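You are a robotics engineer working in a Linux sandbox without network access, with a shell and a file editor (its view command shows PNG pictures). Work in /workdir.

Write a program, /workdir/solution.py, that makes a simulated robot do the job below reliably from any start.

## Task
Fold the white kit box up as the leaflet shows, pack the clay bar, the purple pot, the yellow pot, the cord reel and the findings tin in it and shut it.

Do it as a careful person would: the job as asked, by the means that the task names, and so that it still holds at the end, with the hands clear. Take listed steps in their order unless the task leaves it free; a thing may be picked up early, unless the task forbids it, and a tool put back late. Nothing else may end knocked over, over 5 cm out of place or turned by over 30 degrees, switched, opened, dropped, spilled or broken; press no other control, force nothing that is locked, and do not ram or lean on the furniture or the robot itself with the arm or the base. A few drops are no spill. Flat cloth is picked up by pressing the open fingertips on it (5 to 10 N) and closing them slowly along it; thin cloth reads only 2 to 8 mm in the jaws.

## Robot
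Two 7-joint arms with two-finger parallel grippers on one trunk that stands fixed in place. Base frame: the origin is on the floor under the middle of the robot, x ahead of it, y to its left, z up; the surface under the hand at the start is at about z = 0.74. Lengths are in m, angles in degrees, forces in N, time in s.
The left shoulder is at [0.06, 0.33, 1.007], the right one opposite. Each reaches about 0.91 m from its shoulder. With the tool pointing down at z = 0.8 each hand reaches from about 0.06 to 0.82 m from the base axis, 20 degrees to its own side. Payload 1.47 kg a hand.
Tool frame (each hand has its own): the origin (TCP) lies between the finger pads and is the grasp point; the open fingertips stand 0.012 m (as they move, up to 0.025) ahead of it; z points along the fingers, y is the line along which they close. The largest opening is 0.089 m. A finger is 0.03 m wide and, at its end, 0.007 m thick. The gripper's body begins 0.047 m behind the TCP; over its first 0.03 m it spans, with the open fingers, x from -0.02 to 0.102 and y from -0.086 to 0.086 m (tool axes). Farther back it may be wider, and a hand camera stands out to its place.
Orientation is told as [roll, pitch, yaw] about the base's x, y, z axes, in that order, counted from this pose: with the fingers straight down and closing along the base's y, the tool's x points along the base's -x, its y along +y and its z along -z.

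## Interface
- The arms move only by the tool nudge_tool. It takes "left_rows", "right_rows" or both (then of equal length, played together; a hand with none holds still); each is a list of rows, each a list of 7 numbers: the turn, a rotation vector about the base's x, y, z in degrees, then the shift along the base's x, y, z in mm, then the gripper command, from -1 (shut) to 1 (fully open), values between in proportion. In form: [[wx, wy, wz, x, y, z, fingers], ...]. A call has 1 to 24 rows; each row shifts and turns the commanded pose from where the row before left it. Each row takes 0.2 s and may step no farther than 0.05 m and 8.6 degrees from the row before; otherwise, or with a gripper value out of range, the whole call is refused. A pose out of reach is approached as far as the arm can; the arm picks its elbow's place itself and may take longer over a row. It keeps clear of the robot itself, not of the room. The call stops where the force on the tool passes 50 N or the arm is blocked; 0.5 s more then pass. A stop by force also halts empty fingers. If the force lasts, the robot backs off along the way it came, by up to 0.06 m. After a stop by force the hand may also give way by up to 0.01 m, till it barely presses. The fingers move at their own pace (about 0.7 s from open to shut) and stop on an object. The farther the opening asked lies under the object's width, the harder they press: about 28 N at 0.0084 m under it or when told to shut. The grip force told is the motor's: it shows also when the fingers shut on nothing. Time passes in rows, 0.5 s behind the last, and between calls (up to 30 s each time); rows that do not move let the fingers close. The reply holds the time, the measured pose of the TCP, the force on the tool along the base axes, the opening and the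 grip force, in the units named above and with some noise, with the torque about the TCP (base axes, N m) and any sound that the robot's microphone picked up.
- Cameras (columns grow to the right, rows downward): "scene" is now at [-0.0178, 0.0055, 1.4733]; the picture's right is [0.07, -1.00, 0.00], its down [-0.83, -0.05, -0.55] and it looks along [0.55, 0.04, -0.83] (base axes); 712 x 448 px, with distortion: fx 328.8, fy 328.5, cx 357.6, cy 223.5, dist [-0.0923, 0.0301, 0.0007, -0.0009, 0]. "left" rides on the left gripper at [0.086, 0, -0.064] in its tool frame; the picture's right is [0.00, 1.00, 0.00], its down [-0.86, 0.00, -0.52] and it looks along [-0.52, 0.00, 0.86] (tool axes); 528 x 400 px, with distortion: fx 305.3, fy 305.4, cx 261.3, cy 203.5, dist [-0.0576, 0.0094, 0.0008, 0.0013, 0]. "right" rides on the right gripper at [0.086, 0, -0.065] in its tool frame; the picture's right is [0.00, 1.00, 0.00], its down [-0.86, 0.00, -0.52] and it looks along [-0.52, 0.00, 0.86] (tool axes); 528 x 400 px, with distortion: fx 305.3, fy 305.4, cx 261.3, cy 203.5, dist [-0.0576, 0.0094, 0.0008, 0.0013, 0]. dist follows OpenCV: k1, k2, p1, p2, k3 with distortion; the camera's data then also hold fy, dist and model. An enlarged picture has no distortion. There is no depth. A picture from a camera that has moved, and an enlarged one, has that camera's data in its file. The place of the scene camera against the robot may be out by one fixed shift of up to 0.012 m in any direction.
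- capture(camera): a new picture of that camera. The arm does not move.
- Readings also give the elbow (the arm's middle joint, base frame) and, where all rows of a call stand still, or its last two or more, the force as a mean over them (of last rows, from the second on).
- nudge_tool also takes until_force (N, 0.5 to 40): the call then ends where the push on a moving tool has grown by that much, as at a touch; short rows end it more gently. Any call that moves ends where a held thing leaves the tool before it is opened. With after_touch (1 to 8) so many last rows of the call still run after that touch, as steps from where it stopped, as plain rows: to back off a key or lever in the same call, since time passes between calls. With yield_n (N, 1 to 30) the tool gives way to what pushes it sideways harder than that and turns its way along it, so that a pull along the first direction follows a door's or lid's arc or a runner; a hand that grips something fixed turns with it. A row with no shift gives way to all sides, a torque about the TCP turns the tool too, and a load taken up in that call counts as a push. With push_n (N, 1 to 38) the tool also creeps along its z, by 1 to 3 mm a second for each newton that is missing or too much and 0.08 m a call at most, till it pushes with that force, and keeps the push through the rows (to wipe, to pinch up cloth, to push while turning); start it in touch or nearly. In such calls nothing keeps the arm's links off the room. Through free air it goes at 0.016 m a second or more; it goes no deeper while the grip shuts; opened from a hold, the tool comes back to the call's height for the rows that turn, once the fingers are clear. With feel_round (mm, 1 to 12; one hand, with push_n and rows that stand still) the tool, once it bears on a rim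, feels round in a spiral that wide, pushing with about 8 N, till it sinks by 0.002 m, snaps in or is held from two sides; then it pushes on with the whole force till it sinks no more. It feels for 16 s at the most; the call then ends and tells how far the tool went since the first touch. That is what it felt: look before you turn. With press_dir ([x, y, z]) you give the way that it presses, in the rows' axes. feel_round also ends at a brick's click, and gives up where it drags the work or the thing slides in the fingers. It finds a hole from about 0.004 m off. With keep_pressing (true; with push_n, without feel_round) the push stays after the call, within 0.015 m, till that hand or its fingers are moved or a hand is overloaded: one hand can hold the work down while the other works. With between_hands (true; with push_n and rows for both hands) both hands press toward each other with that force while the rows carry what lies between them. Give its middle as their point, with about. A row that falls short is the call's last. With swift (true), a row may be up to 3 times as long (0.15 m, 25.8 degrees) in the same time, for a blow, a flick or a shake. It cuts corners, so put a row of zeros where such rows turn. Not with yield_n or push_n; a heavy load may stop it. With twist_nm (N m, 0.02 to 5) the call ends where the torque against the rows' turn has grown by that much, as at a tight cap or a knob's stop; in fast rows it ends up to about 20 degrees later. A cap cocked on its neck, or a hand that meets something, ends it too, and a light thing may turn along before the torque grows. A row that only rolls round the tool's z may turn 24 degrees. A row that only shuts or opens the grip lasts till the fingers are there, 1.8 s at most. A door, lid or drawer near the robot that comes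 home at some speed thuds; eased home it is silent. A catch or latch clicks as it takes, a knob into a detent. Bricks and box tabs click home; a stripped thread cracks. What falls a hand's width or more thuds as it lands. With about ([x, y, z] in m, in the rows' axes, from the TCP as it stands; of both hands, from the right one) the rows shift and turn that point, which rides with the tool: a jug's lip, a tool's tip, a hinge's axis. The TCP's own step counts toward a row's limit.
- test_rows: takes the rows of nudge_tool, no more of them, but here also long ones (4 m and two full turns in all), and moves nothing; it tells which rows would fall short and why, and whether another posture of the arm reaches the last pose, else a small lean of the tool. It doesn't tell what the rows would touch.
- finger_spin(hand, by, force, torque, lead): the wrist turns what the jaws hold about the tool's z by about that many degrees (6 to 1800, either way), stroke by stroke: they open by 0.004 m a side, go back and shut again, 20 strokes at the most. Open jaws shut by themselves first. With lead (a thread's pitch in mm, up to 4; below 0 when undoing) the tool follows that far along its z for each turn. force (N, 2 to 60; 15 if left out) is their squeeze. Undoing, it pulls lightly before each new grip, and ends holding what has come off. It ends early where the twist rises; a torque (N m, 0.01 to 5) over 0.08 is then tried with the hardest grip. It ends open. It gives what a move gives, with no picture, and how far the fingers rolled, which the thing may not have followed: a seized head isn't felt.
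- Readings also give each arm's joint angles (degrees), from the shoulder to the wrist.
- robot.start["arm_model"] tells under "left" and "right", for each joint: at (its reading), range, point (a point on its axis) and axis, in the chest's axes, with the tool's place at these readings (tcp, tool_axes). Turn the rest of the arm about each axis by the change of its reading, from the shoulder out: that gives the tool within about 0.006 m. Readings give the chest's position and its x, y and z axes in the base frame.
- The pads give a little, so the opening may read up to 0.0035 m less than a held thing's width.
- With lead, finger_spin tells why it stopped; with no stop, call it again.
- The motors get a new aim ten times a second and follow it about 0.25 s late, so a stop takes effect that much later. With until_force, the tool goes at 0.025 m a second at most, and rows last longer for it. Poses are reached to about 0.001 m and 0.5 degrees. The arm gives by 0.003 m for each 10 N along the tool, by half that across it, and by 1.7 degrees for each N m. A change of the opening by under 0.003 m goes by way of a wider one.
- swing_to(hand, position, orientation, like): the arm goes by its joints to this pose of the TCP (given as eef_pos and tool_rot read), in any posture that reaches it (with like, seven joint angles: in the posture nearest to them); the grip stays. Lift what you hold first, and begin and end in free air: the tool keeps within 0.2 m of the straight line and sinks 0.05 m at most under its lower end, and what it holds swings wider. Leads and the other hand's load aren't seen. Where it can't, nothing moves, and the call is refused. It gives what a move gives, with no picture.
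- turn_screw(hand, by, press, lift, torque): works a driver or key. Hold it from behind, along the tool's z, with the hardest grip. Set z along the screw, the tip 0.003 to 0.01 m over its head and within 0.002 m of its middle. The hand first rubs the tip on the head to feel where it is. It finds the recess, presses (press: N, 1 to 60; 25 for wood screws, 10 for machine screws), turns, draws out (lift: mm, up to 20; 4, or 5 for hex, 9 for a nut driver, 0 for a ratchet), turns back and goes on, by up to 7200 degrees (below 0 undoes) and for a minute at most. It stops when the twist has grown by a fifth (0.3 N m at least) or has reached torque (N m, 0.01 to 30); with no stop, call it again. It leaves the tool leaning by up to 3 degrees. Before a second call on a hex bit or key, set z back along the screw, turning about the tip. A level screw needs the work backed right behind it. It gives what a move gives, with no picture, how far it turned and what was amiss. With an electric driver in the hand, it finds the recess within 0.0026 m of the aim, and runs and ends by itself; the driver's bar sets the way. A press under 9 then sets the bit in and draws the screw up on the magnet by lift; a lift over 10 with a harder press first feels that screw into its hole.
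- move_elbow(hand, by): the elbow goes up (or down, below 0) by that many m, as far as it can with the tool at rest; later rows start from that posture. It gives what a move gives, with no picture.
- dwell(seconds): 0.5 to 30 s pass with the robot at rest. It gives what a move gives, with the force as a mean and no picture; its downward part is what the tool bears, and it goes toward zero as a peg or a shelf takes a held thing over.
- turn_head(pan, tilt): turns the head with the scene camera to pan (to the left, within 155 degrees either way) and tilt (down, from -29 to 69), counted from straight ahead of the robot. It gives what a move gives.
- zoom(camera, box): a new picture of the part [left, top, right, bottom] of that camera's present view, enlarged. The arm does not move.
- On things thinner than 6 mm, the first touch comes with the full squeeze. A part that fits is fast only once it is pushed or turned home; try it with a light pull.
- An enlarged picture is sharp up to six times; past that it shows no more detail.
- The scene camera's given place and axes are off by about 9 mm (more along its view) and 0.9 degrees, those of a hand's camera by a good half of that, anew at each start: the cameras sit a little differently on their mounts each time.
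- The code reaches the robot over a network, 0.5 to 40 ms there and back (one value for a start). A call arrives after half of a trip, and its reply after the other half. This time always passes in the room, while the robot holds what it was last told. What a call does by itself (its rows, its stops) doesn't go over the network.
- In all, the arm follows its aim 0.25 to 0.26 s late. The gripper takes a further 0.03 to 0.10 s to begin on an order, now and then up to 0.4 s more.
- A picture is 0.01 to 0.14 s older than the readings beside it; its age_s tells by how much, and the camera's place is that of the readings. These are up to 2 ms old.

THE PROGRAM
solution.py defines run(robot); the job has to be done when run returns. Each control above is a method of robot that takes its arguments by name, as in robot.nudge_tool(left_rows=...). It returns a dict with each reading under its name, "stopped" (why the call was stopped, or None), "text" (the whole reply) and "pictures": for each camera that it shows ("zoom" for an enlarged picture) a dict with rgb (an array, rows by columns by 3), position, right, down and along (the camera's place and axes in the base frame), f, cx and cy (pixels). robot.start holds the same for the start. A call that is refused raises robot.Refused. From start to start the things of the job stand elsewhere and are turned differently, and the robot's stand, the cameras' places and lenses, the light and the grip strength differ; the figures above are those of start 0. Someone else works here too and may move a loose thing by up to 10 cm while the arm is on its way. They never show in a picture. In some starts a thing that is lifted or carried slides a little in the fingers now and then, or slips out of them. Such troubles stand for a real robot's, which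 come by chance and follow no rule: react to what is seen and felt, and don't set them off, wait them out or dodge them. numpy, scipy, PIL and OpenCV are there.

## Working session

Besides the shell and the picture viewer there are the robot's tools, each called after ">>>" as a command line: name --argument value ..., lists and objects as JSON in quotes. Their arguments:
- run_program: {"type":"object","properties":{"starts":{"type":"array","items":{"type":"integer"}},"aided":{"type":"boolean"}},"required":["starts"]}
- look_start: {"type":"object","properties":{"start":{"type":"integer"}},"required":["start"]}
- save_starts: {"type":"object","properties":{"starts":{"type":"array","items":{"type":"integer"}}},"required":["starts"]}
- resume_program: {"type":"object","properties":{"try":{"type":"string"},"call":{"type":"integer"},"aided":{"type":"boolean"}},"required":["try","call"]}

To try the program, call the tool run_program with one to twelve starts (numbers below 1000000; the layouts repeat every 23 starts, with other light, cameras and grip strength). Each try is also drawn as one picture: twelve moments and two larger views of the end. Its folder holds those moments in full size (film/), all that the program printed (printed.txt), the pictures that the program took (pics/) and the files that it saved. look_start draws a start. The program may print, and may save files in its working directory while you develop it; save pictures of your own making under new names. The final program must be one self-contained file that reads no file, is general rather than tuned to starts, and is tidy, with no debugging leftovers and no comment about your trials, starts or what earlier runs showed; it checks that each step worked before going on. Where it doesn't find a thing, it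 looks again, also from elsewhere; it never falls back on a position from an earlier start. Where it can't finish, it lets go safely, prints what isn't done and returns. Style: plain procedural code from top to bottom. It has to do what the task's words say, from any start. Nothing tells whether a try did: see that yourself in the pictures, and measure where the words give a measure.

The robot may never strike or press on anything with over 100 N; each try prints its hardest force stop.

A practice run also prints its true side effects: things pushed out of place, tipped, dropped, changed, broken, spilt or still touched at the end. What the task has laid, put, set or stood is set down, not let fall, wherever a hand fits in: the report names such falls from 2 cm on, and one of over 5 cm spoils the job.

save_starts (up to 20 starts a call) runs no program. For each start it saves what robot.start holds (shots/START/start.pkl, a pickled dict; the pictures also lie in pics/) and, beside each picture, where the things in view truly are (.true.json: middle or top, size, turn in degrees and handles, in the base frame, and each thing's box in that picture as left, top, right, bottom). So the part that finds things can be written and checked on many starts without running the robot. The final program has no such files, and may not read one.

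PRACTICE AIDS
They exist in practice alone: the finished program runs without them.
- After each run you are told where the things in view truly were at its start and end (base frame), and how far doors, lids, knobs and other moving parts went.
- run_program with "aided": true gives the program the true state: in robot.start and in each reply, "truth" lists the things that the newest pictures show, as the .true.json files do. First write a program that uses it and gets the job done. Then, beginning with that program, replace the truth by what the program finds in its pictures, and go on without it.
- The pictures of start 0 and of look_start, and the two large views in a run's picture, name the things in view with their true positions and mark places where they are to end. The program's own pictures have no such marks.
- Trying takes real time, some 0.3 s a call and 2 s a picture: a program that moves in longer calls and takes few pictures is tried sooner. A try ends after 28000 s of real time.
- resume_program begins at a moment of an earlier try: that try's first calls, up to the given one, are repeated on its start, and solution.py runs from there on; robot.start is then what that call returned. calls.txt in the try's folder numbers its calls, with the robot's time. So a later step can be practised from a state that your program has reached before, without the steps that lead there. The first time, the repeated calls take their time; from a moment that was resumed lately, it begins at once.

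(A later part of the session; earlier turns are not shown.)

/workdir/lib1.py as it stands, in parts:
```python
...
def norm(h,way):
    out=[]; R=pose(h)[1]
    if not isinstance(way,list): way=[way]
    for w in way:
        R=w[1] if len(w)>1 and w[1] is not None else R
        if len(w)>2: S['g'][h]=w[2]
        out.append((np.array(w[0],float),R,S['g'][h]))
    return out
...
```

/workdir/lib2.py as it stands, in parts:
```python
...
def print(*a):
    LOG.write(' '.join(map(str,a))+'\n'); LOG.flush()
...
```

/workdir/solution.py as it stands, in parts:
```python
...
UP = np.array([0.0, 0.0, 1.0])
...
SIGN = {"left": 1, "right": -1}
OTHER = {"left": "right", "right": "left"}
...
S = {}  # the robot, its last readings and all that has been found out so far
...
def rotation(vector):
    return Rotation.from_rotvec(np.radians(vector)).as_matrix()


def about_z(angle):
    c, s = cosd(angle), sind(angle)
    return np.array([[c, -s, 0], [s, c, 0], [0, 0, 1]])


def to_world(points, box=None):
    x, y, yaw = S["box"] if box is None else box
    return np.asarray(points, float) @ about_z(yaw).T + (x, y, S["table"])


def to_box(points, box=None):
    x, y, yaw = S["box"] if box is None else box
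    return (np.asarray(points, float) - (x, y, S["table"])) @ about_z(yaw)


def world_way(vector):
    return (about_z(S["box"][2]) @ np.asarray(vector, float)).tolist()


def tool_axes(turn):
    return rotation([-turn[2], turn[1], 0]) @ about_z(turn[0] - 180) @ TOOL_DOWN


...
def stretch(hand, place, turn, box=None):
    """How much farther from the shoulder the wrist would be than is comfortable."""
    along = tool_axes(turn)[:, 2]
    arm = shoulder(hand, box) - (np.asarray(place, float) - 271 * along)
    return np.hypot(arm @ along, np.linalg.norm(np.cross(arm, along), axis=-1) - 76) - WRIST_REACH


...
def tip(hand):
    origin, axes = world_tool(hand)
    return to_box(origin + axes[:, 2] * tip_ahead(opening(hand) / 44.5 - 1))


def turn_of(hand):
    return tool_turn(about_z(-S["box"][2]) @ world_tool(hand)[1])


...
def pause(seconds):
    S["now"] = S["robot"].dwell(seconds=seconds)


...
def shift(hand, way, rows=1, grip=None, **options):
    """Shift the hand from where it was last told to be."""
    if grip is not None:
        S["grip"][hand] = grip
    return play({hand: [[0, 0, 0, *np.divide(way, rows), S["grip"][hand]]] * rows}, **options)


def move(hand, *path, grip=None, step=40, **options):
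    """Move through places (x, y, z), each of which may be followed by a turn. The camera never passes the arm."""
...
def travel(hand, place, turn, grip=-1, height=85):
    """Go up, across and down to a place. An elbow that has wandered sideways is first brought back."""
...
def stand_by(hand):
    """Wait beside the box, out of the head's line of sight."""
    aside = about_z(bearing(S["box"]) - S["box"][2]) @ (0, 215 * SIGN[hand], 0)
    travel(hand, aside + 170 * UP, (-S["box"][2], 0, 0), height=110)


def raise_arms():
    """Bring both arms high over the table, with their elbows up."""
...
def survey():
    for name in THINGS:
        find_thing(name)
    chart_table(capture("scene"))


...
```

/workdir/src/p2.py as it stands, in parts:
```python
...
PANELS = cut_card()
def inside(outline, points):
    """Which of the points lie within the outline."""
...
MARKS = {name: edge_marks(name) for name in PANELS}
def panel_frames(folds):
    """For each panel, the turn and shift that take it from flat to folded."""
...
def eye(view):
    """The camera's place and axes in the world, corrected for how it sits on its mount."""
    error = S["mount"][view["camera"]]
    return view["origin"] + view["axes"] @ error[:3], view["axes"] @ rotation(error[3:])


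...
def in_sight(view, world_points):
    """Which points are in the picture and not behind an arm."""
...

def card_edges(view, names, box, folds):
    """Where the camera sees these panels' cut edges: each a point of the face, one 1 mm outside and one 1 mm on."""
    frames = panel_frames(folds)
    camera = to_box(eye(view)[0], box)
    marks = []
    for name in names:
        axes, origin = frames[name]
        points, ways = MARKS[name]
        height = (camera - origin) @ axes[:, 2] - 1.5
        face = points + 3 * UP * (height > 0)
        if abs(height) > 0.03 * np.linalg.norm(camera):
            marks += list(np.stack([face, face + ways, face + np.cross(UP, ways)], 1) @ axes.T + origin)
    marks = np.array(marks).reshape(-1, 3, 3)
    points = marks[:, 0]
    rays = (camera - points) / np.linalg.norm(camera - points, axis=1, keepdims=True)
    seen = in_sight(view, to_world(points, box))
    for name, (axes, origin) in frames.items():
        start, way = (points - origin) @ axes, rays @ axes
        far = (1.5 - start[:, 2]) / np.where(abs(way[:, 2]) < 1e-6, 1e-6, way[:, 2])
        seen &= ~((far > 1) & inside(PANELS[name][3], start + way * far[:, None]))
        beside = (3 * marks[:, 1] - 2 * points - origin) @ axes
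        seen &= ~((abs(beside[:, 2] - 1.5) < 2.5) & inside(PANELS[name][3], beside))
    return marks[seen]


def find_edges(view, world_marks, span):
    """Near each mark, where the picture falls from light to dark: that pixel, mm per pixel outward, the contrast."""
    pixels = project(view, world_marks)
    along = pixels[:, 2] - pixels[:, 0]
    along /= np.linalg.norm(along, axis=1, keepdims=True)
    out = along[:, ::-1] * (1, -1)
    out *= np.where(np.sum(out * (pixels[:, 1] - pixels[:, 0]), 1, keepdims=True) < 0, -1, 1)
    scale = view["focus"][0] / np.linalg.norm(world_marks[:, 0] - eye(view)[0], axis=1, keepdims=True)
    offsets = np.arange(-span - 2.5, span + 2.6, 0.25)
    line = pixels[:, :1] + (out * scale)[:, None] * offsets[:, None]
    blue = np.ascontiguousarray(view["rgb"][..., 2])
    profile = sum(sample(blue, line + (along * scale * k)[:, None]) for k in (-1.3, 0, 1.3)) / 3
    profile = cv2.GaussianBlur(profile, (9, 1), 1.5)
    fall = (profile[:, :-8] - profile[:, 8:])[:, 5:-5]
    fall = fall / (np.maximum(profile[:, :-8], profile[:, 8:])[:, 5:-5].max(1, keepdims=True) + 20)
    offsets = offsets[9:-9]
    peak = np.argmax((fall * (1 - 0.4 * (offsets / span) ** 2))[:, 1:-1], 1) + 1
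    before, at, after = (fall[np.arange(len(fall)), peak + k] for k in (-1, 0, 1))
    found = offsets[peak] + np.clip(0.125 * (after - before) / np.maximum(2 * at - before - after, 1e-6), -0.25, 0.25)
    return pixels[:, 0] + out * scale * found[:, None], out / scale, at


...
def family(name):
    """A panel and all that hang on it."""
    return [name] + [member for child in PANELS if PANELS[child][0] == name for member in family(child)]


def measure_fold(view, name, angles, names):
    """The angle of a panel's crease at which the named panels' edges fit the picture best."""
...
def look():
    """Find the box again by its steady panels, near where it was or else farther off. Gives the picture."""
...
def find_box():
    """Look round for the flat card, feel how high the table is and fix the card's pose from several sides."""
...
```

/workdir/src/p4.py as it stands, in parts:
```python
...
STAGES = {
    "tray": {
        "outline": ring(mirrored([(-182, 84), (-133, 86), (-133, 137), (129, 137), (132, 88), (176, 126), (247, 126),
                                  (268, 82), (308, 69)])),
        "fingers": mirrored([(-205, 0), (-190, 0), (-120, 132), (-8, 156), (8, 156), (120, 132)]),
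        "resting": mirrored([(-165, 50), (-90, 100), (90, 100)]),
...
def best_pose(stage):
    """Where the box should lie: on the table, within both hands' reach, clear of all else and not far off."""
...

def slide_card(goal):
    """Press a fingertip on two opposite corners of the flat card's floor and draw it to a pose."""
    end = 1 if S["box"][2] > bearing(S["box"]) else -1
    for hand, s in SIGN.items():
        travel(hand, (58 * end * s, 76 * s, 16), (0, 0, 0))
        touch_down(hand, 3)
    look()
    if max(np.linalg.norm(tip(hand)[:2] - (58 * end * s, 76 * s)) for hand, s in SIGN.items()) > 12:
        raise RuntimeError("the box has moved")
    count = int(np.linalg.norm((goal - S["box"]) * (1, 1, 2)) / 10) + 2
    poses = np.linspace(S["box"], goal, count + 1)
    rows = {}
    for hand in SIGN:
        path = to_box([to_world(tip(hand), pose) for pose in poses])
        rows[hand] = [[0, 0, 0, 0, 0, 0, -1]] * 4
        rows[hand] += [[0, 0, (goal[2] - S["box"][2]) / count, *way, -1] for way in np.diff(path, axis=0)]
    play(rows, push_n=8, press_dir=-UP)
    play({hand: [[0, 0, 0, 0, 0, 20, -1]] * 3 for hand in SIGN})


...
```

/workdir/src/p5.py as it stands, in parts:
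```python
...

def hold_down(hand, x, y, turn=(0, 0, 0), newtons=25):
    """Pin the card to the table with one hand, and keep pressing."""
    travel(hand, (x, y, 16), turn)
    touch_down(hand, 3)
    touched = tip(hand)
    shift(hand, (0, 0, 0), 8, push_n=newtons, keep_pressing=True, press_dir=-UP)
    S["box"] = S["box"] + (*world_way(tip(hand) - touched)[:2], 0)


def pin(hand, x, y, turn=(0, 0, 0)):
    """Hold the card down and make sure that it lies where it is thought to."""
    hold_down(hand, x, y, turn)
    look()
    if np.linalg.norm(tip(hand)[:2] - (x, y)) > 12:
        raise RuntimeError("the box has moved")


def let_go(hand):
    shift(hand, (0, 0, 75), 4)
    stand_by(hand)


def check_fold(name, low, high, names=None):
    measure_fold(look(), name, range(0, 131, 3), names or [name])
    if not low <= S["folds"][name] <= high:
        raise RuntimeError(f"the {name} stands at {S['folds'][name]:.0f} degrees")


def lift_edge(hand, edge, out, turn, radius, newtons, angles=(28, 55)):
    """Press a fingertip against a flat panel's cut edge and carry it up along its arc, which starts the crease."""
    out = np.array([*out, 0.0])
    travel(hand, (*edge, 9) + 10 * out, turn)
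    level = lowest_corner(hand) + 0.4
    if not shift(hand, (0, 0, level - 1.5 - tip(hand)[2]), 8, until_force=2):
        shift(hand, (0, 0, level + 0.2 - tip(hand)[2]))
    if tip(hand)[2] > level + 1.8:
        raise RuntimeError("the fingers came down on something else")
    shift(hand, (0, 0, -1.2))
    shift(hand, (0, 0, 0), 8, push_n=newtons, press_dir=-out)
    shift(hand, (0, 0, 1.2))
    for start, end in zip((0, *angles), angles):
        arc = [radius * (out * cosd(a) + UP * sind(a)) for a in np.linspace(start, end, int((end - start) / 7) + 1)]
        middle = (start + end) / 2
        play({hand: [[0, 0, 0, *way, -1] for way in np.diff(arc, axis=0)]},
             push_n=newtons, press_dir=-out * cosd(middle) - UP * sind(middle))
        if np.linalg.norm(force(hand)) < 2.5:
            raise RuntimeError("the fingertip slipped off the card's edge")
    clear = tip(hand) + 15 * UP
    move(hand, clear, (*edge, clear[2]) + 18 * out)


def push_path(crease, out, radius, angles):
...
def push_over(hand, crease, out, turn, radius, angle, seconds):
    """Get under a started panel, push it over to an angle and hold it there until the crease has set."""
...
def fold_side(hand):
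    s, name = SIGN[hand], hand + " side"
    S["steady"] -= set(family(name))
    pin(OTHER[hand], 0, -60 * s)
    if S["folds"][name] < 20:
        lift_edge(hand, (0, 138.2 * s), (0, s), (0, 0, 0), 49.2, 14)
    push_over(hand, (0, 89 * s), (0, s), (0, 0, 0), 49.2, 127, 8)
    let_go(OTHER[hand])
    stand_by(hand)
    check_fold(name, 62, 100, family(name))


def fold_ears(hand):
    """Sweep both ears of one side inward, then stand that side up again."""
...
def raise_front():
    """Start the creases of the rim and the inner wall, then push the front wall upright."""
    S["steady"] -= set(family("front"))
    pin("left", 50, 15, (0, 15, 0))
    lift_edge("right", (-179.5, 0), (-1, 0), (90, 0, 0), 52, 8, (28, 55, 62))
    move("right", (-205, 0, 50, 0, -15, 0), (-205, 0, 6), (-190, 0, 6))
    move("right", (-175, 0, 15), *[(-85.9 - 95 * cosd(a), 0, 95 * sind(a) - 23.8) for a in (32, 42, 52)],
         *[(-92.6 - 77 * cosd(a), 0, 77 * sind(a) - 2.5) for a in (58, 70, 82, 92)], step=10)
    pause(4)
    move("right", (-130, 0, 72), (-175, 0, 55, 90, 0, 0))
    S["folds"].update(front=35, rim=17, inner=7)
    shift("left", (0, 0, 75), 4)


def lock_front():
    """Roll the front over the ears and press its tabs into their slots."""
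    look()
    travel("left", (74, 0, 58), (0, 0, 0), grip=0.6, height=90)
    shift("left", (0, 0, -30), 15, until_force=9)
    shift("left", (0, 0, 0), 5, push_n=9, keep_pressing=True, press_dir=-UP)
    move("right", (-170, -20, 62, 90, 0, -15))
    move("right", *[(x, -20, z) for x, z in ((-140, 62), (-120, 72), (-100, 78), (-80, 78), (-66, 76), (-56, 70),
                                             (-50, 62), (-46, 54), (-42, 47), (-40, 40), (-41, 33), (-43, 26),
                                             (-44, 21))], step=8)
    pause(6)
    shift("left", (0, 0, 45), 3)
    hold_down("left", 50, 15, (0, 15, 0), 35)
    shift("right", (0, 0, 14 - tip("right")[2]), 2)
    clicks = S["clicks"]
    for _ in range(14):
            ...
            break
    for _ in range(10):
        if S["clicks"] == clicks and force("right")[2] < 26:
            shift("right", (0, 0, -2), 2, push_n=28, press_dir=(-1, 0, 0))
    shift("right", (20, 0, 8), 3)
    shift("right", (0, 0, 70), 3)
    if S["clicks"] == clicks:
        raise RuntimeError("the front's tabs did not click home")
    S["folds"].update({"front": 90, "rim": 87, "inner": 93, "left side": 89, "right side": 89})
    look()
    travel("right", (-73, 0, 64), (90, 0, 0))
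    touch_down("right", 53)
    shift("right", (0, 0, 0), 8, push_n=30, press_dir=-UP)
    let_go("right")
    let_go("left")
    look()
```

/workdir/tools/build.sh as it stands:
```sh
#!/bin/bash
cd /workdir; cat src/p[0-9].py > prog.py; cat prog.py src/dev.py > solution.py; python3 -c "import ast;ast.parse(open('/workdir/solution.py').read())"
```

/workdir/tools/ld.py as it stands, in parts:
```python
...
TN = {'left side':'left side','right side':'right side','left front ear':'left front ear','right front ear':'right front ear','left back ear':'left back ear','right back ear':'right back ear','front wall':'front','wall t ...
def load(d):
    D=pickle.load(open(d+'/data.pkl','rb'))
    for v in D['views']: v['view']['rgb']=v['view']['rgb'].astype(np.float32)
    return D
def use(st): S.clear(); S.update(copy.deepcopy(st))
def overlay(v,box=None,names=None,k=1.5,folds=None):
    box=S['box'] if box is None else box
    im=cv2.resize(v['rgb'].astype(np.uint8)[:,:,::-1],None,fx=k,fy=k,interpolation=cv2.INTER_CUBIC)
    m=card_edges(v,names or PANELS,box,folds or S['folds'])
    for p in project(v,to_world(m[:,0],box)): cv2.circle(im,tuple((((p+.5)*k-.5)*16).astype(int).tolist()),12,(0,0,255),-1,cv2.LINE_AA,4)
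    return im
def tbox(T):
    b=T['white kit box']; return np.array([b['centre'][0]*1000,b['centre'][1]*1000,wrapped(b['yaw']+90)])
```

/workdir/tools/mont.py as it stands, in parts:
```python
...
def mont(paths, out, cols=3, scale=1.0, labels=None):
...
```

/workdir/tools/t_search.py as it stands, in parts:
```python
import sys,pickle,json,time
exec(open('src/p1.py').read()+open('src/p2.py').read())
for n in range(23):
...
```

```bash
cd /workdir; python3 - <<'E'
import re
p=open('src/p2.py').read()
a=p.index('def card_edges'); b=p.index('def find_edges')
p=p[:a]+'''def card_edges(view, names, box, folds):
    """Where the camera sees these panels' cut edges: each a point, one 1 mm to its darker side and one 1 mm on.

    A panel that lies shows its outline against the table. One that stands shows the dark band of the cut itself.
    """
    frames = panel_frames(folds)
    camera = to_box(eye(view)[0], box)
    marks = []
    for name in names:
        axes, origin = frames[name]
        points, ways = MARKS[name]
        borders = [(points + 3 * UP, ways, ways)]
        if axes[2, 2] < 0.9:
            shown = ways @ axes.T @ camera > 0.3 * np.linalg.norm(camera)
            borders = [(points[shown], ways[shown], UP), (points[shown] + 3 * UP, ways[shown], -UP)]
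        for at, out, dark in borders:
            marks += list(np.stack([at, at + dark, at + np.cross(UP, out), at + 3 * out], 1) @ axes.T + origin)
    marks = np.array(marks).reshape(-1, 4, 3)
    points = marks[:, 0]
    rays = (camera - points) / np.linalg.norm(camera - points, axis=1, keepdims=True)
    seen = in_sight(view, to_world(points, box))
    for name, (axes, origin) in frames.items():
        start, way = (points - origin) @ axes, rays @ axes
        far = (1.5 - start[:, 2]) / np.where(abs(way[:, 2]) < 1e-6, 1e-6, way[:, 2])
        seen &= ~((far > 1) & inside(PANELS[name][3], start + way * far[:, None]))
        beside = (marks[:, 3] - origin) @ axes
        seen &= ~((abs(beside[:, 2] - 1.5) < 2.5) & inside(PANELS[name][3], beside))
    return marks[seen, :3]


'''+p[b:]
open('src/p2.py','w').write(p)

p=open('src/p4.py').read()
a=p.index('def slide_card')
p=p[:a]+'''def slide_box(hand, place, turn, goal):
    """Take the box by a wall that stands and draw it to a pose."""
    back = -tool_axes(turn)[:, 2]
    travel(hand, place + 45 * back, turn, grip=-0.1)
    look()
    move(hand, (*(place + 45 * back), *turn), place, step=15)
    shift(hand, (0, 0, 0), grip=-0.85)
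    held, turn = tip(hand), turn_of(hand)
    path = []
    for pose in np.linspace(S["box"], goal, 5)[1:]:
        spin = pose[2] - S["box"][2]
        path.append((*to_box(to_world(held, pose)), turn[0] + spin, *(about_z(spin)[:2, :2] @ turn[1:])))
    move(hand, *path, step=15)
    S["box"] = goal.copy()
    shift(hand, (0, 0, 0), grip=-0.1)
    shift(hand, 60 * back, 3)
    stand_by(hand)
    look()


def place_box(stage, hand, place, turn):
    goal = best_pose(STAGES[stage])
    if np.linalg.norm((goal - S["box"]) * (1, 1, 3)) > 9:
        slide_box(hand, place, turn, goal)
    if np.linalg.norm((goal - S["box"]) * (1, 1, 3)) > 20:
        raise RuntimeError("the box did not slide into reach")
'''
open('src/p4.py','w').write(p)

p=open('src/p5.py').read()
p=p.replace('''    touched = tip(hand)
    shift(hand, (0, 0, 0), 8, push_n=newtons, keep_pressing=True, press_dir=-UP)
    S["box"] = S["box"] + (*world_way(tip(hand) - touched)[:2], 0)
''','''    touched = tip(hand)
    shift(hand, (0, 0, 0), 8, push_n=newtons, keep_pressing=True, press_dir=-UP)
    follow(hand, touched)
''')
p=p.replace('''def hold_down(''','''def follow(holder, before):
    """The card has slid as far as the hand that holds it down has given way."""
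    S["box"] = S["box"] + (*world_way(tip(holder) - before)[:2], 0)


def hold_down(''')
p=p.replace('''    out = np.array([*out, 0.0])
    travel(hand, (*edge, 9) + 10 * out, turn)''','''    out, held = np.array([*out, 0.0]), tip(OTHER[hand])
    travel(hand, (*edge, 9) + 10 * out, turn)''')
p=p.replace('''    move(hand, clear, (*edge, clear[2]) + 18 * out)
''','''    move(hand, clear, (*edge, clear[2]) + 18 * out)
    follow(OTHER[hand], held)
''')
p=p.replace('check_fold(name, 62, 100, family(name))','check_fold(name, 55, 100, family(name))')
p=p.replace('''    S["folds"].update(front=35, rim=17, inner=7)
    shift("left", (0, 0, 75), 4)
''','''    S["folds"].update(front=35, rim=17, inner=7)
    let_go("left")
    stand_by("right")
    check_fold("front", 20, 70, family("front"))
''')
p=p.replace('''    look()
    travel("left", (74, 0, 58), (0, 0, 0), grip=0.6, height=90)''','''    travel("right", (-185, -20, 62), (90, 0, -15), height=130)
    travel("left", (74, 0, 58), (0, 0, 0), grip=0.6, height=90)''')
p=p.replace('''    move("right", (-170, -20, 62, 90, 0, -15))
''','')
p=p.replace('''"right side": 89})
    look()
''','''"right side": 89})
''')
p=p.replace('''    let_go("left")
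    look()
''','''    let_go("left")
    S["steady"] |= {"left side", "right side"}
    look()
''')
open('src/p5.py','w').write(p)
E
cat > src/p6.py <<'E'


# ---------------------------------------------------------------- folding the lid

def crease_flap():
    hand = min(SIGN, key=lambda hand: stretch(hand, (325, 25 * SIGN[hand], 50), (0, 0, 10 * SIGN[hand])))
    s = SIGN[hand]
    S["steady"].discard("flap")
    pin(OTHER[hand], 165, -45 * s, (-90 * s, 0, -8 * s))
    if S["folds"]["flap"] < 20:
        lift_edge(hand, (308, 25 * s), (1, 0), (-90 * s, 0, 10 * s), 40, 14)
    push_over(hand, (268, 25 * s), (1, 0), (-90 * s, 0, 10 * s), 40, 145, 6)
    let_go(OTHER[hand])
    stand_by(hand)
    check_fold("flap", 76, 110)


def crease_wing(hand):
    s, name = SIGN[hand], hand + " wing"
    S["steady"].discard(name)
    pin(OTHER[hand], 205, -45 * s)
    if S["folds"][name] < 20:
        lift_edge(hand, (210, 125.7 * s), (0, s), (0, 0, 0), 42, 14)
    push_over(hand, (210, 84.5 * s), (0, s), (0, 0, 0), 42, 169, 4)
    let_go(OTHER[hand])
    stand_by(hand)
    check_fold(name, 88, 115)


def raise_lid():
    """Take the lid by its right wing and swing it up with the back wall."""
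    pin("left", -35, 30, (0, 0, 10))
    S["steady"] -= set(family("back"))
    travel("right", (210, -82, 70), (0, 15, 0), grip=-0.3)
    move("right", (205, -83, 14))
    shift("right", (0, 0, 0), grip=-1)
    hinge = np.array([76.6, 0, 1.5])
    arm = tip("right") - hinge
    move("right", *[(*(hinge + rotation([0, -a, 0]) @ arm), 0, 15 - 0.6 * a, 0) for a in np.linspace(10, 76, 8)], step=10)
    pause(8)
    move("right", (115, -85, 123), step=10)
    shift("right", (0, 0, 0), grip=-0.3)
    shift("right", (-10, 0, 80), 3)
    let_go("left")
    stand_by("right")
    S["folds"].update(lid=-3)
    check_fold("back", 25, 90, family("back"))
E
cat > src/p9.py <<'E'


def run(robot):
    S.update(robot=robot, now=robot.start, table=740.0, box=np.zeros(3), clicks=0, grip={"left": 1, "right": 1},
             folds=dict.fromkeys(PANELS, 0.0), steady=set(PANELS), things={},
             mount={camera: np.zeros(6) for camera in ("scene", "left", "right")})
    raise_arms()
    find_box()
    survey()
    fold_side("left")
    place_box("tray", "left", (0, 96, 24), (0, 0, 15))
    fold_side("right")
    for hand in ("right", "left"):
        fold_ears(hand)
    raise_front()
    lock_front()
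    place_box("lid", "right", (-73, 0, 25), (90, 0, 0))
    crease_flap()
    for hand in ("right", "left"):
        crease_wing(hand)
    raise_lid()
E
cat > tools/res.py <<'E'
# usage: res.py runs/NNN_startK call "code;code"  -> solution.py that resumes there
import sys,pickle,subprocess,textwrap
subprocess.run('/workdir/tools/build.sh')
D=pickle.load(open(sys.argv[1]+'/data.pkl','rb')); n=int(sys.argv[2])
st=D['marks'].get(n) or [v['state'] for v in D['views'] if v['n']<=n][-1]
print('marks',list(D['marks']))
open('/workdir/solution.py','a').write(f"\nRESUME={pickle.dumps(st)!r}\nRESUME_N={n}\ndef dev_run():\n"+textwrap.indent(sys.argv[3],'    ')+'\n')
E
tools/build.sh
cat > /tmp/t.py <<'E'
exec(open('/workdir/tools/ld.py').read())
ims=[]
for d in ('runs/049_start1','runs/049_start9'):
  D=load(d)
  for v in D['views'][-9:]:
    use(v['state']); T=v['truth']
    tf={TN[k]:t['now'] for k,t in T.items() if k in TN}
    S['folds'].update(tf); S['box']=tbox(T); s=str(v['n'])
    for n in ('left side','right side','left front ear','left back ear','right front ear','right back ear'):
        if tf.get(n,0)>20:
            measure_fold(v['view'],n,range(0,131,3),[n]); s+=f" {S['folds'][n]:.0f}/{tf[n]:.0f}"; S['folds'][n]=tf[n]
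    print(s)
  ims.append(overlay(D['views'][-2]['view']))
mont(ims,'view/a.png',2,0.9)
E
python3 /tmp/t.py
```

```text
76 72/73
80 72/73
95 73/73 72/73
99 72/73 73/73
119 72/73 74/73 88/88 88/87
123 73/73 72/73 88/88 -2/87
141 74/74 72/73 83/84 89/87 87/88 88/87
145 72/74 74/73 82/84 90/87 88/88 88/87
160 -2/74 -2/84 -2/87 2/88 -2/87
78
82
97 74/74
101 74/74
116 75/65 73/74
120 64/65 74/74
138 64/65 74/75 86/87
143 64/65 75/75 87/87 68/87
161 72/72 74/75 89/89 86/87
```

>>> run_program --starts '[1,17,22]' --aided true

```text
start 1: the program ran to its end; ended at 380 s after 194 calls; force stops 0; side effects: kit box is still touched; picture: runs/050_start1/film.png
truly, at the start (base frame, m): white kit box middle [0.452, 0.022, 0.741], turned -93.0 degrees; clay bar middle [0.616, -0.189, 0.751], turned 156.0 degrees; white kit box inside top [0.453, 0.022, 0.743], turned -93.0 degrees; purple pot middle [0.814, -0.069, 0.752], turned 102.0 degrees; yellow pot middle [0.819, -0.151, 0.752], turned -52.0 degrees; cord reel middle [0.519, -0.214, 0.752], turned 44.0 degrees; findings tin middle [0.431, -0.196, 0.75], turned 174.0 degrees; white kit box left side middle [0.457, 0.136, 0.741], turned to 0.0 degrees (shut 90.0, open 0.0); white kit box left front ear middle [0.355, 0.141, 0.741], turned to -0.0 degrees (shut 90.0, open 0.0); white kit box left back ear middle [0.558, 0.13, 0.741], turned to 0.0 degrees (shut 90.0, open 0.0); white kit box front wall middle [0.35, 0.027, 0.741], turned to -0.0 degrees (shut 90.0, open 0.0); white kit box back wall middle [0.553, 0.017, 0.741], turned to -0.0 degrees (shut 90.0, open 0.0); white kit box wall top middle [0.323, 0.029, 0.741], turned to -0.0 degrees (shut 90.0, open 0.0); white kit box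 inner wall middle [0.295, 0.03, 0.741], turned to 0.0 degrees (shut 90.0, open 0.0); white kit box right side middle [0.446, -0.091, 0.741], turned to 0.0 degrees (shut 90.0, open 0.0); leaflet middle [0.61, -0.359, 0.873], turned -180.0 degrees
truly, at the end (base frame, m): white kit box middle [0.459, 0.019, 0.741], turned -95.0 degrees; clay bar middle [0.616, -0.189, 0.751], turned 156.0 degrees; white kit box inside top [0.461, 0.019, 0.743], turned -95.0 degrees; purple pot middle [0.814, -0.069, 0.752], turned 102.0 degrees; yellow pot middle [0.819, -0.151, 0.752], turned -52.0 degrees; cord reel middle [0.519, -0.214, 0.752], turned 44.0 degrees; findings tin middle [0.431, -0.196, 0.75], turned 174.0 degrees; white kit box back wall middle [0.56, 0.01, 0.741], turned to 0.4 degrees (shut 90.0, open 0.0); white kit box inner wall middle [0.374, 0.026, 0.799], turned to 38.5 degrees (shut 90.0, open 0.0); white kit box left back ear middle [0.54, 0.082, 0.773], turned to 85.9 degrees (shut 90.0, open 0.0); white kit box right front ear middle [0.378, -0.042, 0.773], turned to 84.8 degrees (shut 90.0, open 0.0); white kit box wall top middle [0.353, 0.028, 0.783], turned to 56.9 degrees (shut 90.0, open 0.0); white kit box right back ear middle [0.529, -0.057, 0.772], turned to 85.3 degrees (shut 90.0, open 0.0); white kit box front wall middle [0.367, 0.027, 0.761], turned to 50.9 degrees (shut 90.0, open 0.0); white kit box left side middle [0.467, 0.115, 0.765], turned to 72.8 degrees (shut 90.0, open 0.0); white kit box right side middle [0.451, -0.077, 0.765], turned to 73.9 degrees (shut 90.0, open 0.0)
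truly, parts that move: white kit box left side turns from 90 (shut) to 0 (open) degrees: 0 at the start, 0 to 123.5 on the way, 72.8 at the end; white kit box left front ear turns from 90 (shut) to 0 (open) degrees: -0 at the start, -0 to 159.2 on the way, 89.5 at the end; white kit box left back ear turns from 90 (shut) to 0 (open) degrees: 0 at the start, 0 to 161.4 on the way, 85.9 at the end; white kit box front wall turns from 90 (shut) to 0 (open) degrees: -0 at the start, -0 to 90.5 on the way, 50.9 at the end; white kit box back wall turns from 90 (shut) to 0 (open) degrees: -0 at the start, -0 to 0.4 on the way, 0.4 at the end; white kit box wall top turns from 90 (shut) to 0 (open) degrees: -0 at the start, -0 to 97.6 on the way, 56.9 at the end; white kit box inner wall turns from 90 (shut) to 0 (open) degrees: 0 at the start, 0 to 67.7 on the way, 38.5 at the end; white kit box right side turns from 90 (shut) to 0 (open) degrees: 0 at the start, 0 to 125.5 on the way, 73.9 at the end

start 17: the program ran to its end; ended at 99 s after 57 calls; force stops 0; side effects: kit box is still touched; picture: runs/050_start17/film.png
truly, at the start (base frame, m): white kit box middle [0.608, 0.191, 0.741], turned -26.0 degrees; clay bar middle [0.835, 0.153, 0.751], turned -155.0 degrees; white kit box inside top [0.609, 0.193, 0.743], turned -26.0 degrees; purple pot middle [0.904, 0.267, 0.752], turned -12.0 degrees; yellow pot middle [0.781, 0.091, 0.752], turned -153.0 degrees; cord reel middle [0.719, 0.001, 0.752], turned 66.0 degrees; findings tin middle [0.623, -0.168, 0.75], turned -75.0 degrees; white kit box left front ear middle [0.461, 0.149, 0.741], turned to -0.0 degrees (shut 90.0, open 0.0); white kit box left side middle [0.506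, 0.241, 0.741], turned to 0.0 degrees (shut 90.0, open 0.0); white kit box left back ear middle [0.55, 0.331, 0.741], turned to 0.0 degrees (shut 90.0, open 0.0); white kit box inner wall middle [0.54, 0.05, 0.741], turned to 0.0 degrees (shut 90.0, open 0.0); white kit box front wall middle [0.564, 0.1, 0.741], turned to -0.0 degrees (shut 90.0, open 0.0); white kit box wall top middle [0.552, 0.075, 0.741], turned to -0.0 degrees (shut 90.0, open 0.0); white kit box back wall middle [0.653, 0.282, 0.741], turned to -0.0 degrees (shut 90.0, open 0.0); white kit box right front ear middle [0.666, 0.049, 0.741], turned to -0.0 degrees (shut 90.0, open 0.0); white kit box left lid wing middle [0.603, 0.416, 0.741], turned to 0.0 degrees (shut 90.0, open 0.0)
truly, at the end (base frame, m): white kit box middle [0.618, 0.192, 0.741], turned -26.0 degrees; clay bar middle [0.835, 0.153, 0.751], turned -155.0 degrees; white kit box inside top [0.619, 0.194, 0.743], turned -26.0 degrees; purple pot middle [0.904, 0.267, 0.752], turned -12.0 degrees; yellow pot middle [0.781, 0.091, 0.752], turned -153.0 degrees; cord reel middle [0.719, 0.001, 0.752], turned 66.0 degrees; findings tin middle [0.623, -0.168, 0.75], turned -75.0 degrees; white kit box left side middle [0.516, 0.241, 0.744], turned to 5.3 degrees (shut 90.0, open 0.0); white kit box right side middle [0.721, 0.143, 0.742], turned to 0.3 degrees (shut 90.0, open 0.0); white kit box front wall middle [0.575, 0.101, 0.742], turned to 0.1 degrees (shut 90.0, open 0.0); white kit box right front ear middle [0.677, 0.051, 0.742], turned to 0.1 degrees (shut 90.0, open 0.0); white kit box left back ear middle [0.56, 0.332, 0.744], turned to 0.1 degrees (shut 90.0, open 0.0); white kit box left front ear middle [0.472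, 0.149, 0.744], turned to 0.0 degrees (shut 90.0, open 0.0); white kit box back wall middle [0.662, 0.283, 0.741], turned to 0.1 degrees (shut 90.0, open 0.0); white kit box right back ear middle [0.764, 0.234, 0.742], turned to 0.1 degrees (shut 90.0, open 0.0); white kit box wall top middle [0.563, 0.076, 0.742], turned to -0.0 degrees (shut 90.0, open 0.0)
truly, parts that move: white kit box left front ear turns from 90 (shut) to 0 (open) degrees: -0 at the start, -0 to -0 on the way, 0 at the end; white kit box left side turns from 90 (shut) to 0 (open) degrees: 0 at the start, 0 to 21.8 on the way, 5.3 at the end; white kit box left back ear turns from 90 (shut) to 0 (open) degrees: 0 at the start, 0 to 0.1 on the way, 0.1 at the end; white kit box inner wall turns from 90 (shut) to 0 (open) degrees: 0 at the start, 0 to 0 on the way, -0 at the end; white kit box front wall turns from 90 (shut) to 0 (open) degrees: -0 at the start, -0 to 0.1 on the way, 0.1 at the end; white kit box wall top turns from 90 (shut) to 0 (open) degrees: -0 at the start, -0 to -0 on the way, -0 at the end; white kit box back wall turns from 90 (shut) to 0 (open) degrees: -0 at the start, -0 to 0.1 on the way, 0.1 at the end; white kit box right front ear turns from 90 (shut) to 0 (open) degrees: -0 at the start, -0 to 0.1 on the way, 0.1 at the end

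start 22: the program ran to its end; ended at 31 s after 11 calls; force stops 0; side effects: none; picture: runs/050_start22/film.png
truly, at the start (base frame, m): white kit box middle [0.534, -0.288, 0.741], turned -80.0 degrees; clay bar middle [0.487, -0.502, 0.751], turned 112.0 degrees; white kit box inside top [0.535, -0.287, 0.743], turned -80.0 degrees; purple pot middle [0.569, -0.507, 0.752], turned -101.0 degrees; yellow pot middle [0.738, -0.496, 0.752], turned -105.0 degrees; cord reel middle [0.409, -0.516, 0.752], turned -180.0 degrees; findings tin middle [0.308, -0.424, 0.75], turned 94.0 degrees; white kit box left side middle [0.514, -0.176, 0.741], turned to 0.0 degrees (shut 90.0, open 0.0); white kit box left back ear middle [0.614, -0.159, 0.741], turned to 0.0 degrees (shut 90.0, open 0.0); white kit box left front ear middle [0.413, -0.193, 0.741], turned to -0.0 degrees (shut 90.0, open 0.0); leaflet middle [0.543, -0.665, 0.873], turned -179.0 degrees; white kit box right front ear middle [0.452, -0.417, 0.741], turned to -0.0 degrees (shut 90.0, open 0.0); white kit box left lid wing middle [0.714, -0.152, 0.741], turned to 0.0 degrees (shut 90.0, open 0.0); white kit box inner wall middle [0.379, -0.314, 0.741], turned to 0.0 degrees (shut 90.0, open 0.0); white kit box wall top middle [0.406, -0.309, 0.741], turned to -0.0 degrees (shut 90.0, open 0.0); white kit box back wall middle [0.633, -0.27, 0.741], turned to -0.0 degrees (shut 90.0, open 0.0)
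truly, at the end (base frame, m): white kit box middle [0.534, -0.288, 0.741], turned -80.0 degrees; clay bar middle [0.487, -0.502, 0.751], turned 112.0 degrees; white kit box inside top [0.535, -0.287, 0.743], turned -80.0 degrees; purple pot middle [0.569, -0.507, 0.752], turned -101.0 degrees; yellow pot middle [0.738, -0.496, 0.752], turned -105.0 degrees; cord reel middle [0.409, -0.516, 0.752], turned -180.0 degrees; findings tin middle [0.308, -0.424, 0.75], turned 94.0 degrees; white kit box left front ear middle [0.413, -0.193, 0.741], turned to -0.0 degrees (shut 90.0, open 0.0); white kit box left side middle [0.514, -0.176, 0.741], turned to 0.0 degrees (shut 90.0, open 0.0); white kit box front wall middle [0.434, -0.305, 0.741], turned to -0.0 degrees (shut 90.0, open 0.0); white kit box wall top middle [0.406, -0.309, 0.741], turned to -0.0 degrees (shut 90.0, open 0.0); white kit box inner wall middle [0.379, -0.314, 0.741], turned to 0.0 degrees (shut 90.0, open 0.0); white kit box left back ear middle [0.614, -0.159, 0.741], turned to 0.0 degrees (shut 90.0, open 0.0); white kit box back wall middle [0.633, -0.27, 0.741], turned to -0.0 degrees (shut 90.0, open 0.0); white kit box right front ear middle [0.452, -0.417, 0.741], turned to -0.0 degrees (shut 90.0, open 0.0); white kit box right side middle [0.553, -0.4, 0.741], turned to 0.0 degrees (shut 90.0, open 0.0)
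truly, parts that move: white kit box left side turns from 90 (shut) to 0 (open) degrees: 0 at the start, 0 to 0 on the way, 0 at the end; white kit box left back ear turns from 90 (shut) to 0 (open) degrees: 0 at the start, 0 to 0 on the way, 0 at the end; white kit box left front ear turns from 90 (shut) to 0 (open) degrees: -0 at the start, -0 to -0 on the way, -0 at the end; white kit box right front ear turns from 90 (shut) to 0 (open) degrees: -0 at the start, -0 to -0 on the way, -0 at the end; white kit box left lid wing turns from 90 (shut) to 0 (open) degrees: 0 at the start, 0 to 0 on the way, 0 at the end; white kit box inner wall turns from 90 (shut) to 0 (open) degrees: 0 at the start, 0 to 0 on the way, 0 at the end; white kit box wall top turns from 90 (shut) to 0 (open) degrees: -0 at the start, -0 to -0 on the way, -0 at the end; white kit box back wall turns from 90 (shut) to 0 (open) degrees: -0 at the start, -0 to -0 on the way, -0 at the end
```

```bash
cd /workdir; sed -n '/>> raise_front/,$p' runs/050_start1/log.txt | grep -v '^ *File\|\^\^' | cut -c1-200 | tail -48; echo; tail -32 runs/050_start17/log.txt | grep -v '^ *File\|\^\^'| cut -c1-200; echo;  grep -v '^ *File\|\^\^' runs/050_start22/log.txt | cut -c1-260
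```

```text
157 [310] run/raise_front/move: R[-89.2 1.2 76.3] f[-1.3 0.6 1.3] IW11 WT30 FW76 
158 [314] run/raise_front/pause: L[51.3 15.5 5.9] f[0.7 2.2 24.5] R[-89.6 1. 76.1] f[-1.6 0.4 2.7] 
159 [318] run/raise_front/move: R[-175. 0.5 53.8] f[0.3 0.4 0.4] IW6 WT18 FW41 
160 [319] raise_front/let_go/shift: L[42.5 19.6 63.7] f[-0.9 -0.4 -0.8] off[-3 2 0 0] 
161 [322] stand_by/travel/move: L[-19. 210.3 170.2] f[-0.1 0.5 -0.3] 
162 [325] stand_by/travel/move: R[19.1 -216.4 171.2] f[0.9 0. 0. ] 
 fit_box 0.95 err[-0.5 -0.2 0.3]
 measure_fold front 40 true None
>> lock_front at call 163
164 [330] lock_front/travel/move: R[-184.7 -16.6 59.9] f[-1. 0.1 1.2] off[0 0 0 0] 
165 [333] lock_front/travel/move: L[75.9 1.6 57.5] f[-0.4 0.1 0.5] w71 
166 [336] run/lock_front/shift: L[77.6 2.8 32.8] f[1.2 -0.6 4.5] w73 LB83 RB84 LS90 RS91 
167 [338] run/lock_front/shift: L[77.9 2.1 31.3] f[1.4 -0.5 7.7] w73 
168 [343] run/lock_front/move: R[-54. -19.8 68.6] f[-4.8 -2. 3.6] IW15 WT43 LB88 RB90 FW90 LF90 off[6 0 1 0] 
169 [346] run/lock_front/move: R[-37.6 -19.3 27.9] f[2.9 0.6 5.6] IW50 WT97 
170 [353] run/lock_front/pause: L[78.2 2.1 30.6] f[-0.3 0.6 9. ] w74 R[-37.9 -19.4 27.6] f[2.4 -0.4 4.8] 
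171 [354] run/lock_front/shift: L[74.8 3. 68.1] f[-0. 0.7 -1. ] w70 IW45 FW88 LB86 RB85 off[-4 0 1 0] 
172 [355] hold_down/travel/move: L[75.2 3.2 84.4] f[-1.1 0.5 0.9] w70 
173 [357] hold_down/travel/move: L[48.3 13.9 16.2] f[-0. 0.6 0.1] off[-6 0 1 0] 
174 [359] hold_down/touch_down/shift: L[50. 14.9 7. ] f[0.2 0.8 0.7] STOP touch
175 [361] lock_front/hold_down/shift: L[51.2 14. 6.1] f[-14.8 8.3 33.6] WT95 
176 [362] run/lock_front/shift: R[-43.1 -18.9 15.3] f[1. -1. 4.3] IW50 
177 [363] run/lock_front/shift: R[-45.6 -19.4 14.1] f[4.8 0.7 -0.8] IW55 
178 [364] run/lock_front/shift: R[-48.1 -19.5 13.6] f[4.9 -1.5 0.5] IW60 WT97 
179 [364] run/lock_front/shift: R[-49.7 -19.5 14.3] f[6.6 -0.5 -0.3] IW62 
180 [365] run/lock_front/shift: R[-50.2 -19.7 15.5] f[9.5 -0.5 -1.3] 
181 [366] run/lock_front/shift: R[-50.5 -19.7 16.4] f[12.7 -0.2 -2.2] 
182 [367] run/lock_front/shift: R[-50.9 -19.7 16.9] f[17.4 1. -2.6] 
183 [368] run/lock_front/shift: R[-52.7 -19.8 18.3] f[20.1 2.3 -2.6] 
184 [369] run/lock_front/shift: R[-54.5 -19.1 18.4] f[22.9 2.1 -1.7] IW64 off[-8 0 -1 0] 
185 [370] run/lock_front/shift: R[-55.5 -19.1 18.5] f[25.2 1.6 0.7] WT95 
186 [371] run/lock_front/shift: R[-56. -19.1 18.5] f[25.9 0.5 4.8] 
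187 [372] run/lock_front/shift: R[-56. -19. 18.5] f[26.1 0.2 7.1] 
188 [373] run/lock_front/shift: R[-56.3 -19. 18.5] f[27. -1.3 10.9] off[-10 -1 -2 0] 
189 [374] run/lock_front/shift: R[-56.8 -18.8 18.7] f[27. -2. 14.4] IW66 
190 [375] run/lock_front/shift: R[-56.9 -18.8 18.9] f[27.1 -2. 17.1] 
191 [376] run/lock_front/shift: R[-57. -18.8 18.8] f[27. -3.2 19.6] 
192 [376] run/lock_front/shift: R[-57.1 -18.8 18.8] f[25.7 -5.2 26.4] 
193 [378] run/lock_front/shift: R[-54.7 -17.3 12.3] f[7.8 0.2 9.4] WT93 
194 [380] run/lock_front/shift: R[-61.2 -18.9 75. ] f[-0.9 -0. 0.9] IW38 RF85 WT57 FW51 LS73 RS74 off[-8 -1 -2 0] 
Traceback (most recent call last):
RuntimeError: the front's tabs did not click home

END real 426 elbow -345.0

 spot yellow pot 0.94
 spot yellow pot 0.92
 find_thing yellow pot err[0.8 -0.2 0. ]
>> fold_side left at call 46
47 [83] hold_down/travel/move: R[-1.4 -59. 15.6] f[-0.4 -0.2 -1.1] off[-1 0 0 0] 
48 [85] hold_down/touch_down/shift: R[-0.5 -58.7 7.7] f[-0.6 -0.5 0.1] STOP touch
49 [87] pin/hold_down/shift: R[3.8 -61.4 7.2] f[-6.7 3.7 26.4] off[3 -2 0 0] 
 fit_box 0.96 err[0.5 0.3 0.2]
51 [90] lift_edge/travel/move: L[1.5 147. 10. ] f[0.2 -0.4 0.3] off[-1 0 0 0] 
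52 [93] fold_side/lift_edge/shift: L[0.3 147.6 0.2] f[-0.3 1.1 2.5] STOP touch
53 [93] fold_side/lift_edge/shift: L[0.2 147.6 0.1] f[0. 0.7 3.5] 
54 [95] fold_side/lift_edge/shift: L[0.9 141.6 0.1] f[-0.6 14.1 11. ] off[0 -2 0 0] 
55 [96] fold_side/lift_edge/shift: L[0.9 141.6 0.1] f[-0.1 12.2 8.1] 
56 [98] run/fold_side/lift_edge: L[0.8 134.9 18. ] f[0.5 11.7 0.7] LS22 off[1 -5 0 0] 
57 [99] run/fold_side/lift_edge: L[-0.2 108.4 35.9] f[0.5 0.4 0.5] LS5 off[0 -6 0 0] 
Traceback (most recent call last):
RuntimeError: the fingertip slipped off the card's edge

END real 122 elbow -362.20000000000005

1 [1] run/raise_arms/move: L[500.2 -29.3 368.9] f[1.4 0.1 -1.5] off[534 -288 10 0] 
2 [7] run/raise_arms/move: R[385.3 -403.9 338.8] f[-0.3 0.1 0.4] 
3 [12] run/raise_arms/move: R[429.8 -292.5 370.7] f[-0.3 0.3 0.5] ELBOW-370 J[29.4, -20.3, -18.3] 
4 [15] run/run/raise_arms: L[429.7 300.2 356.1] f[0.8 0.6 0.3] 
5 [19] run/run/raise_arms: R[429.9 -299.9 356.6] f[0.4 -0.2 0. ] 
6 [21] run/run/find_box: 
 search_box 0.62 [535. -280. 8.]
8 [26] run/run/find_box: off[-2 -8 2 0] 
11 [31] find_box/travel/move: L[-55.4 50.9 212.8] f[-0.2 -0.5 0.7] w89 | left hand out of reach, approached as far as the arm can: row 17 (row 17: the arm would meet the other arm; short by 0.01 m and 2.0 degrees)
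Traceback (most recent call last):
RuntimeError: a place was out of reach

END real 34 elbow -370.3
```

```bash
cd /workdir; for n in 031 032 033; do echo "== $n"; sed -n '/^def run/,$p' runs/${n}_start1/solution.py | cut -c1-250; cat runs/${n}_start1/printed.txt | cut -c1-200 | tail -32; done; cat runs/035_start1/printed.txt | cut -c1-200 | tail -12
```

```text
== 031
def run(robot):
    init(robot); snap(); h='right'
    rel('left',(0,0,45),3,tag='up'); rel('left',(0,0,0),4,g=-1); show()
    hold('left',50,15,(0,15,0),F=35); show()
    for k in range(9):
        rel(h,(-3,0,0.7),2,tag='push')
    cap(h)
    rel(h,(20,0,0),3,tag='off'); rel(h,(0,0,70),3,tag='off'); cap(h)
== 032
def run(robot):
    init(robot); snap(); h='right'
    rel('left',(0,0,45),3,tag='up'); rel('left',(0,0,0),4,g=-1)
    hold('left',50,15,(0,15,0),F=35); show()
    rel(h,(0,0,14-pose(h)[0][2]),2,tag='lower')
    for k in range(14):
        r=rel(h,(-3,0,0.3),2,tag='push')
        if 'click' in r['text'] or force(h)[0]>32: break
    cap(h)
    rel(h,(20,0,0),3,tag='off'); rel(h,(0,0,70),3,tag='off'); cap(h)
== 033
def run(robot):
    init(robot); snap(); h='right'; show('s')
    for k in range(6):
        r=rel(h,(0,0,-2),2,tag='down',push_n=20,press_dir=W((-1,0,0)))
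        if 'click' in r['text']: break
    cap(h)
    rel(h,(20,0,0),3,tag='off'); rel(h,(0,0,70),3,tag='off'); cap(h)
```

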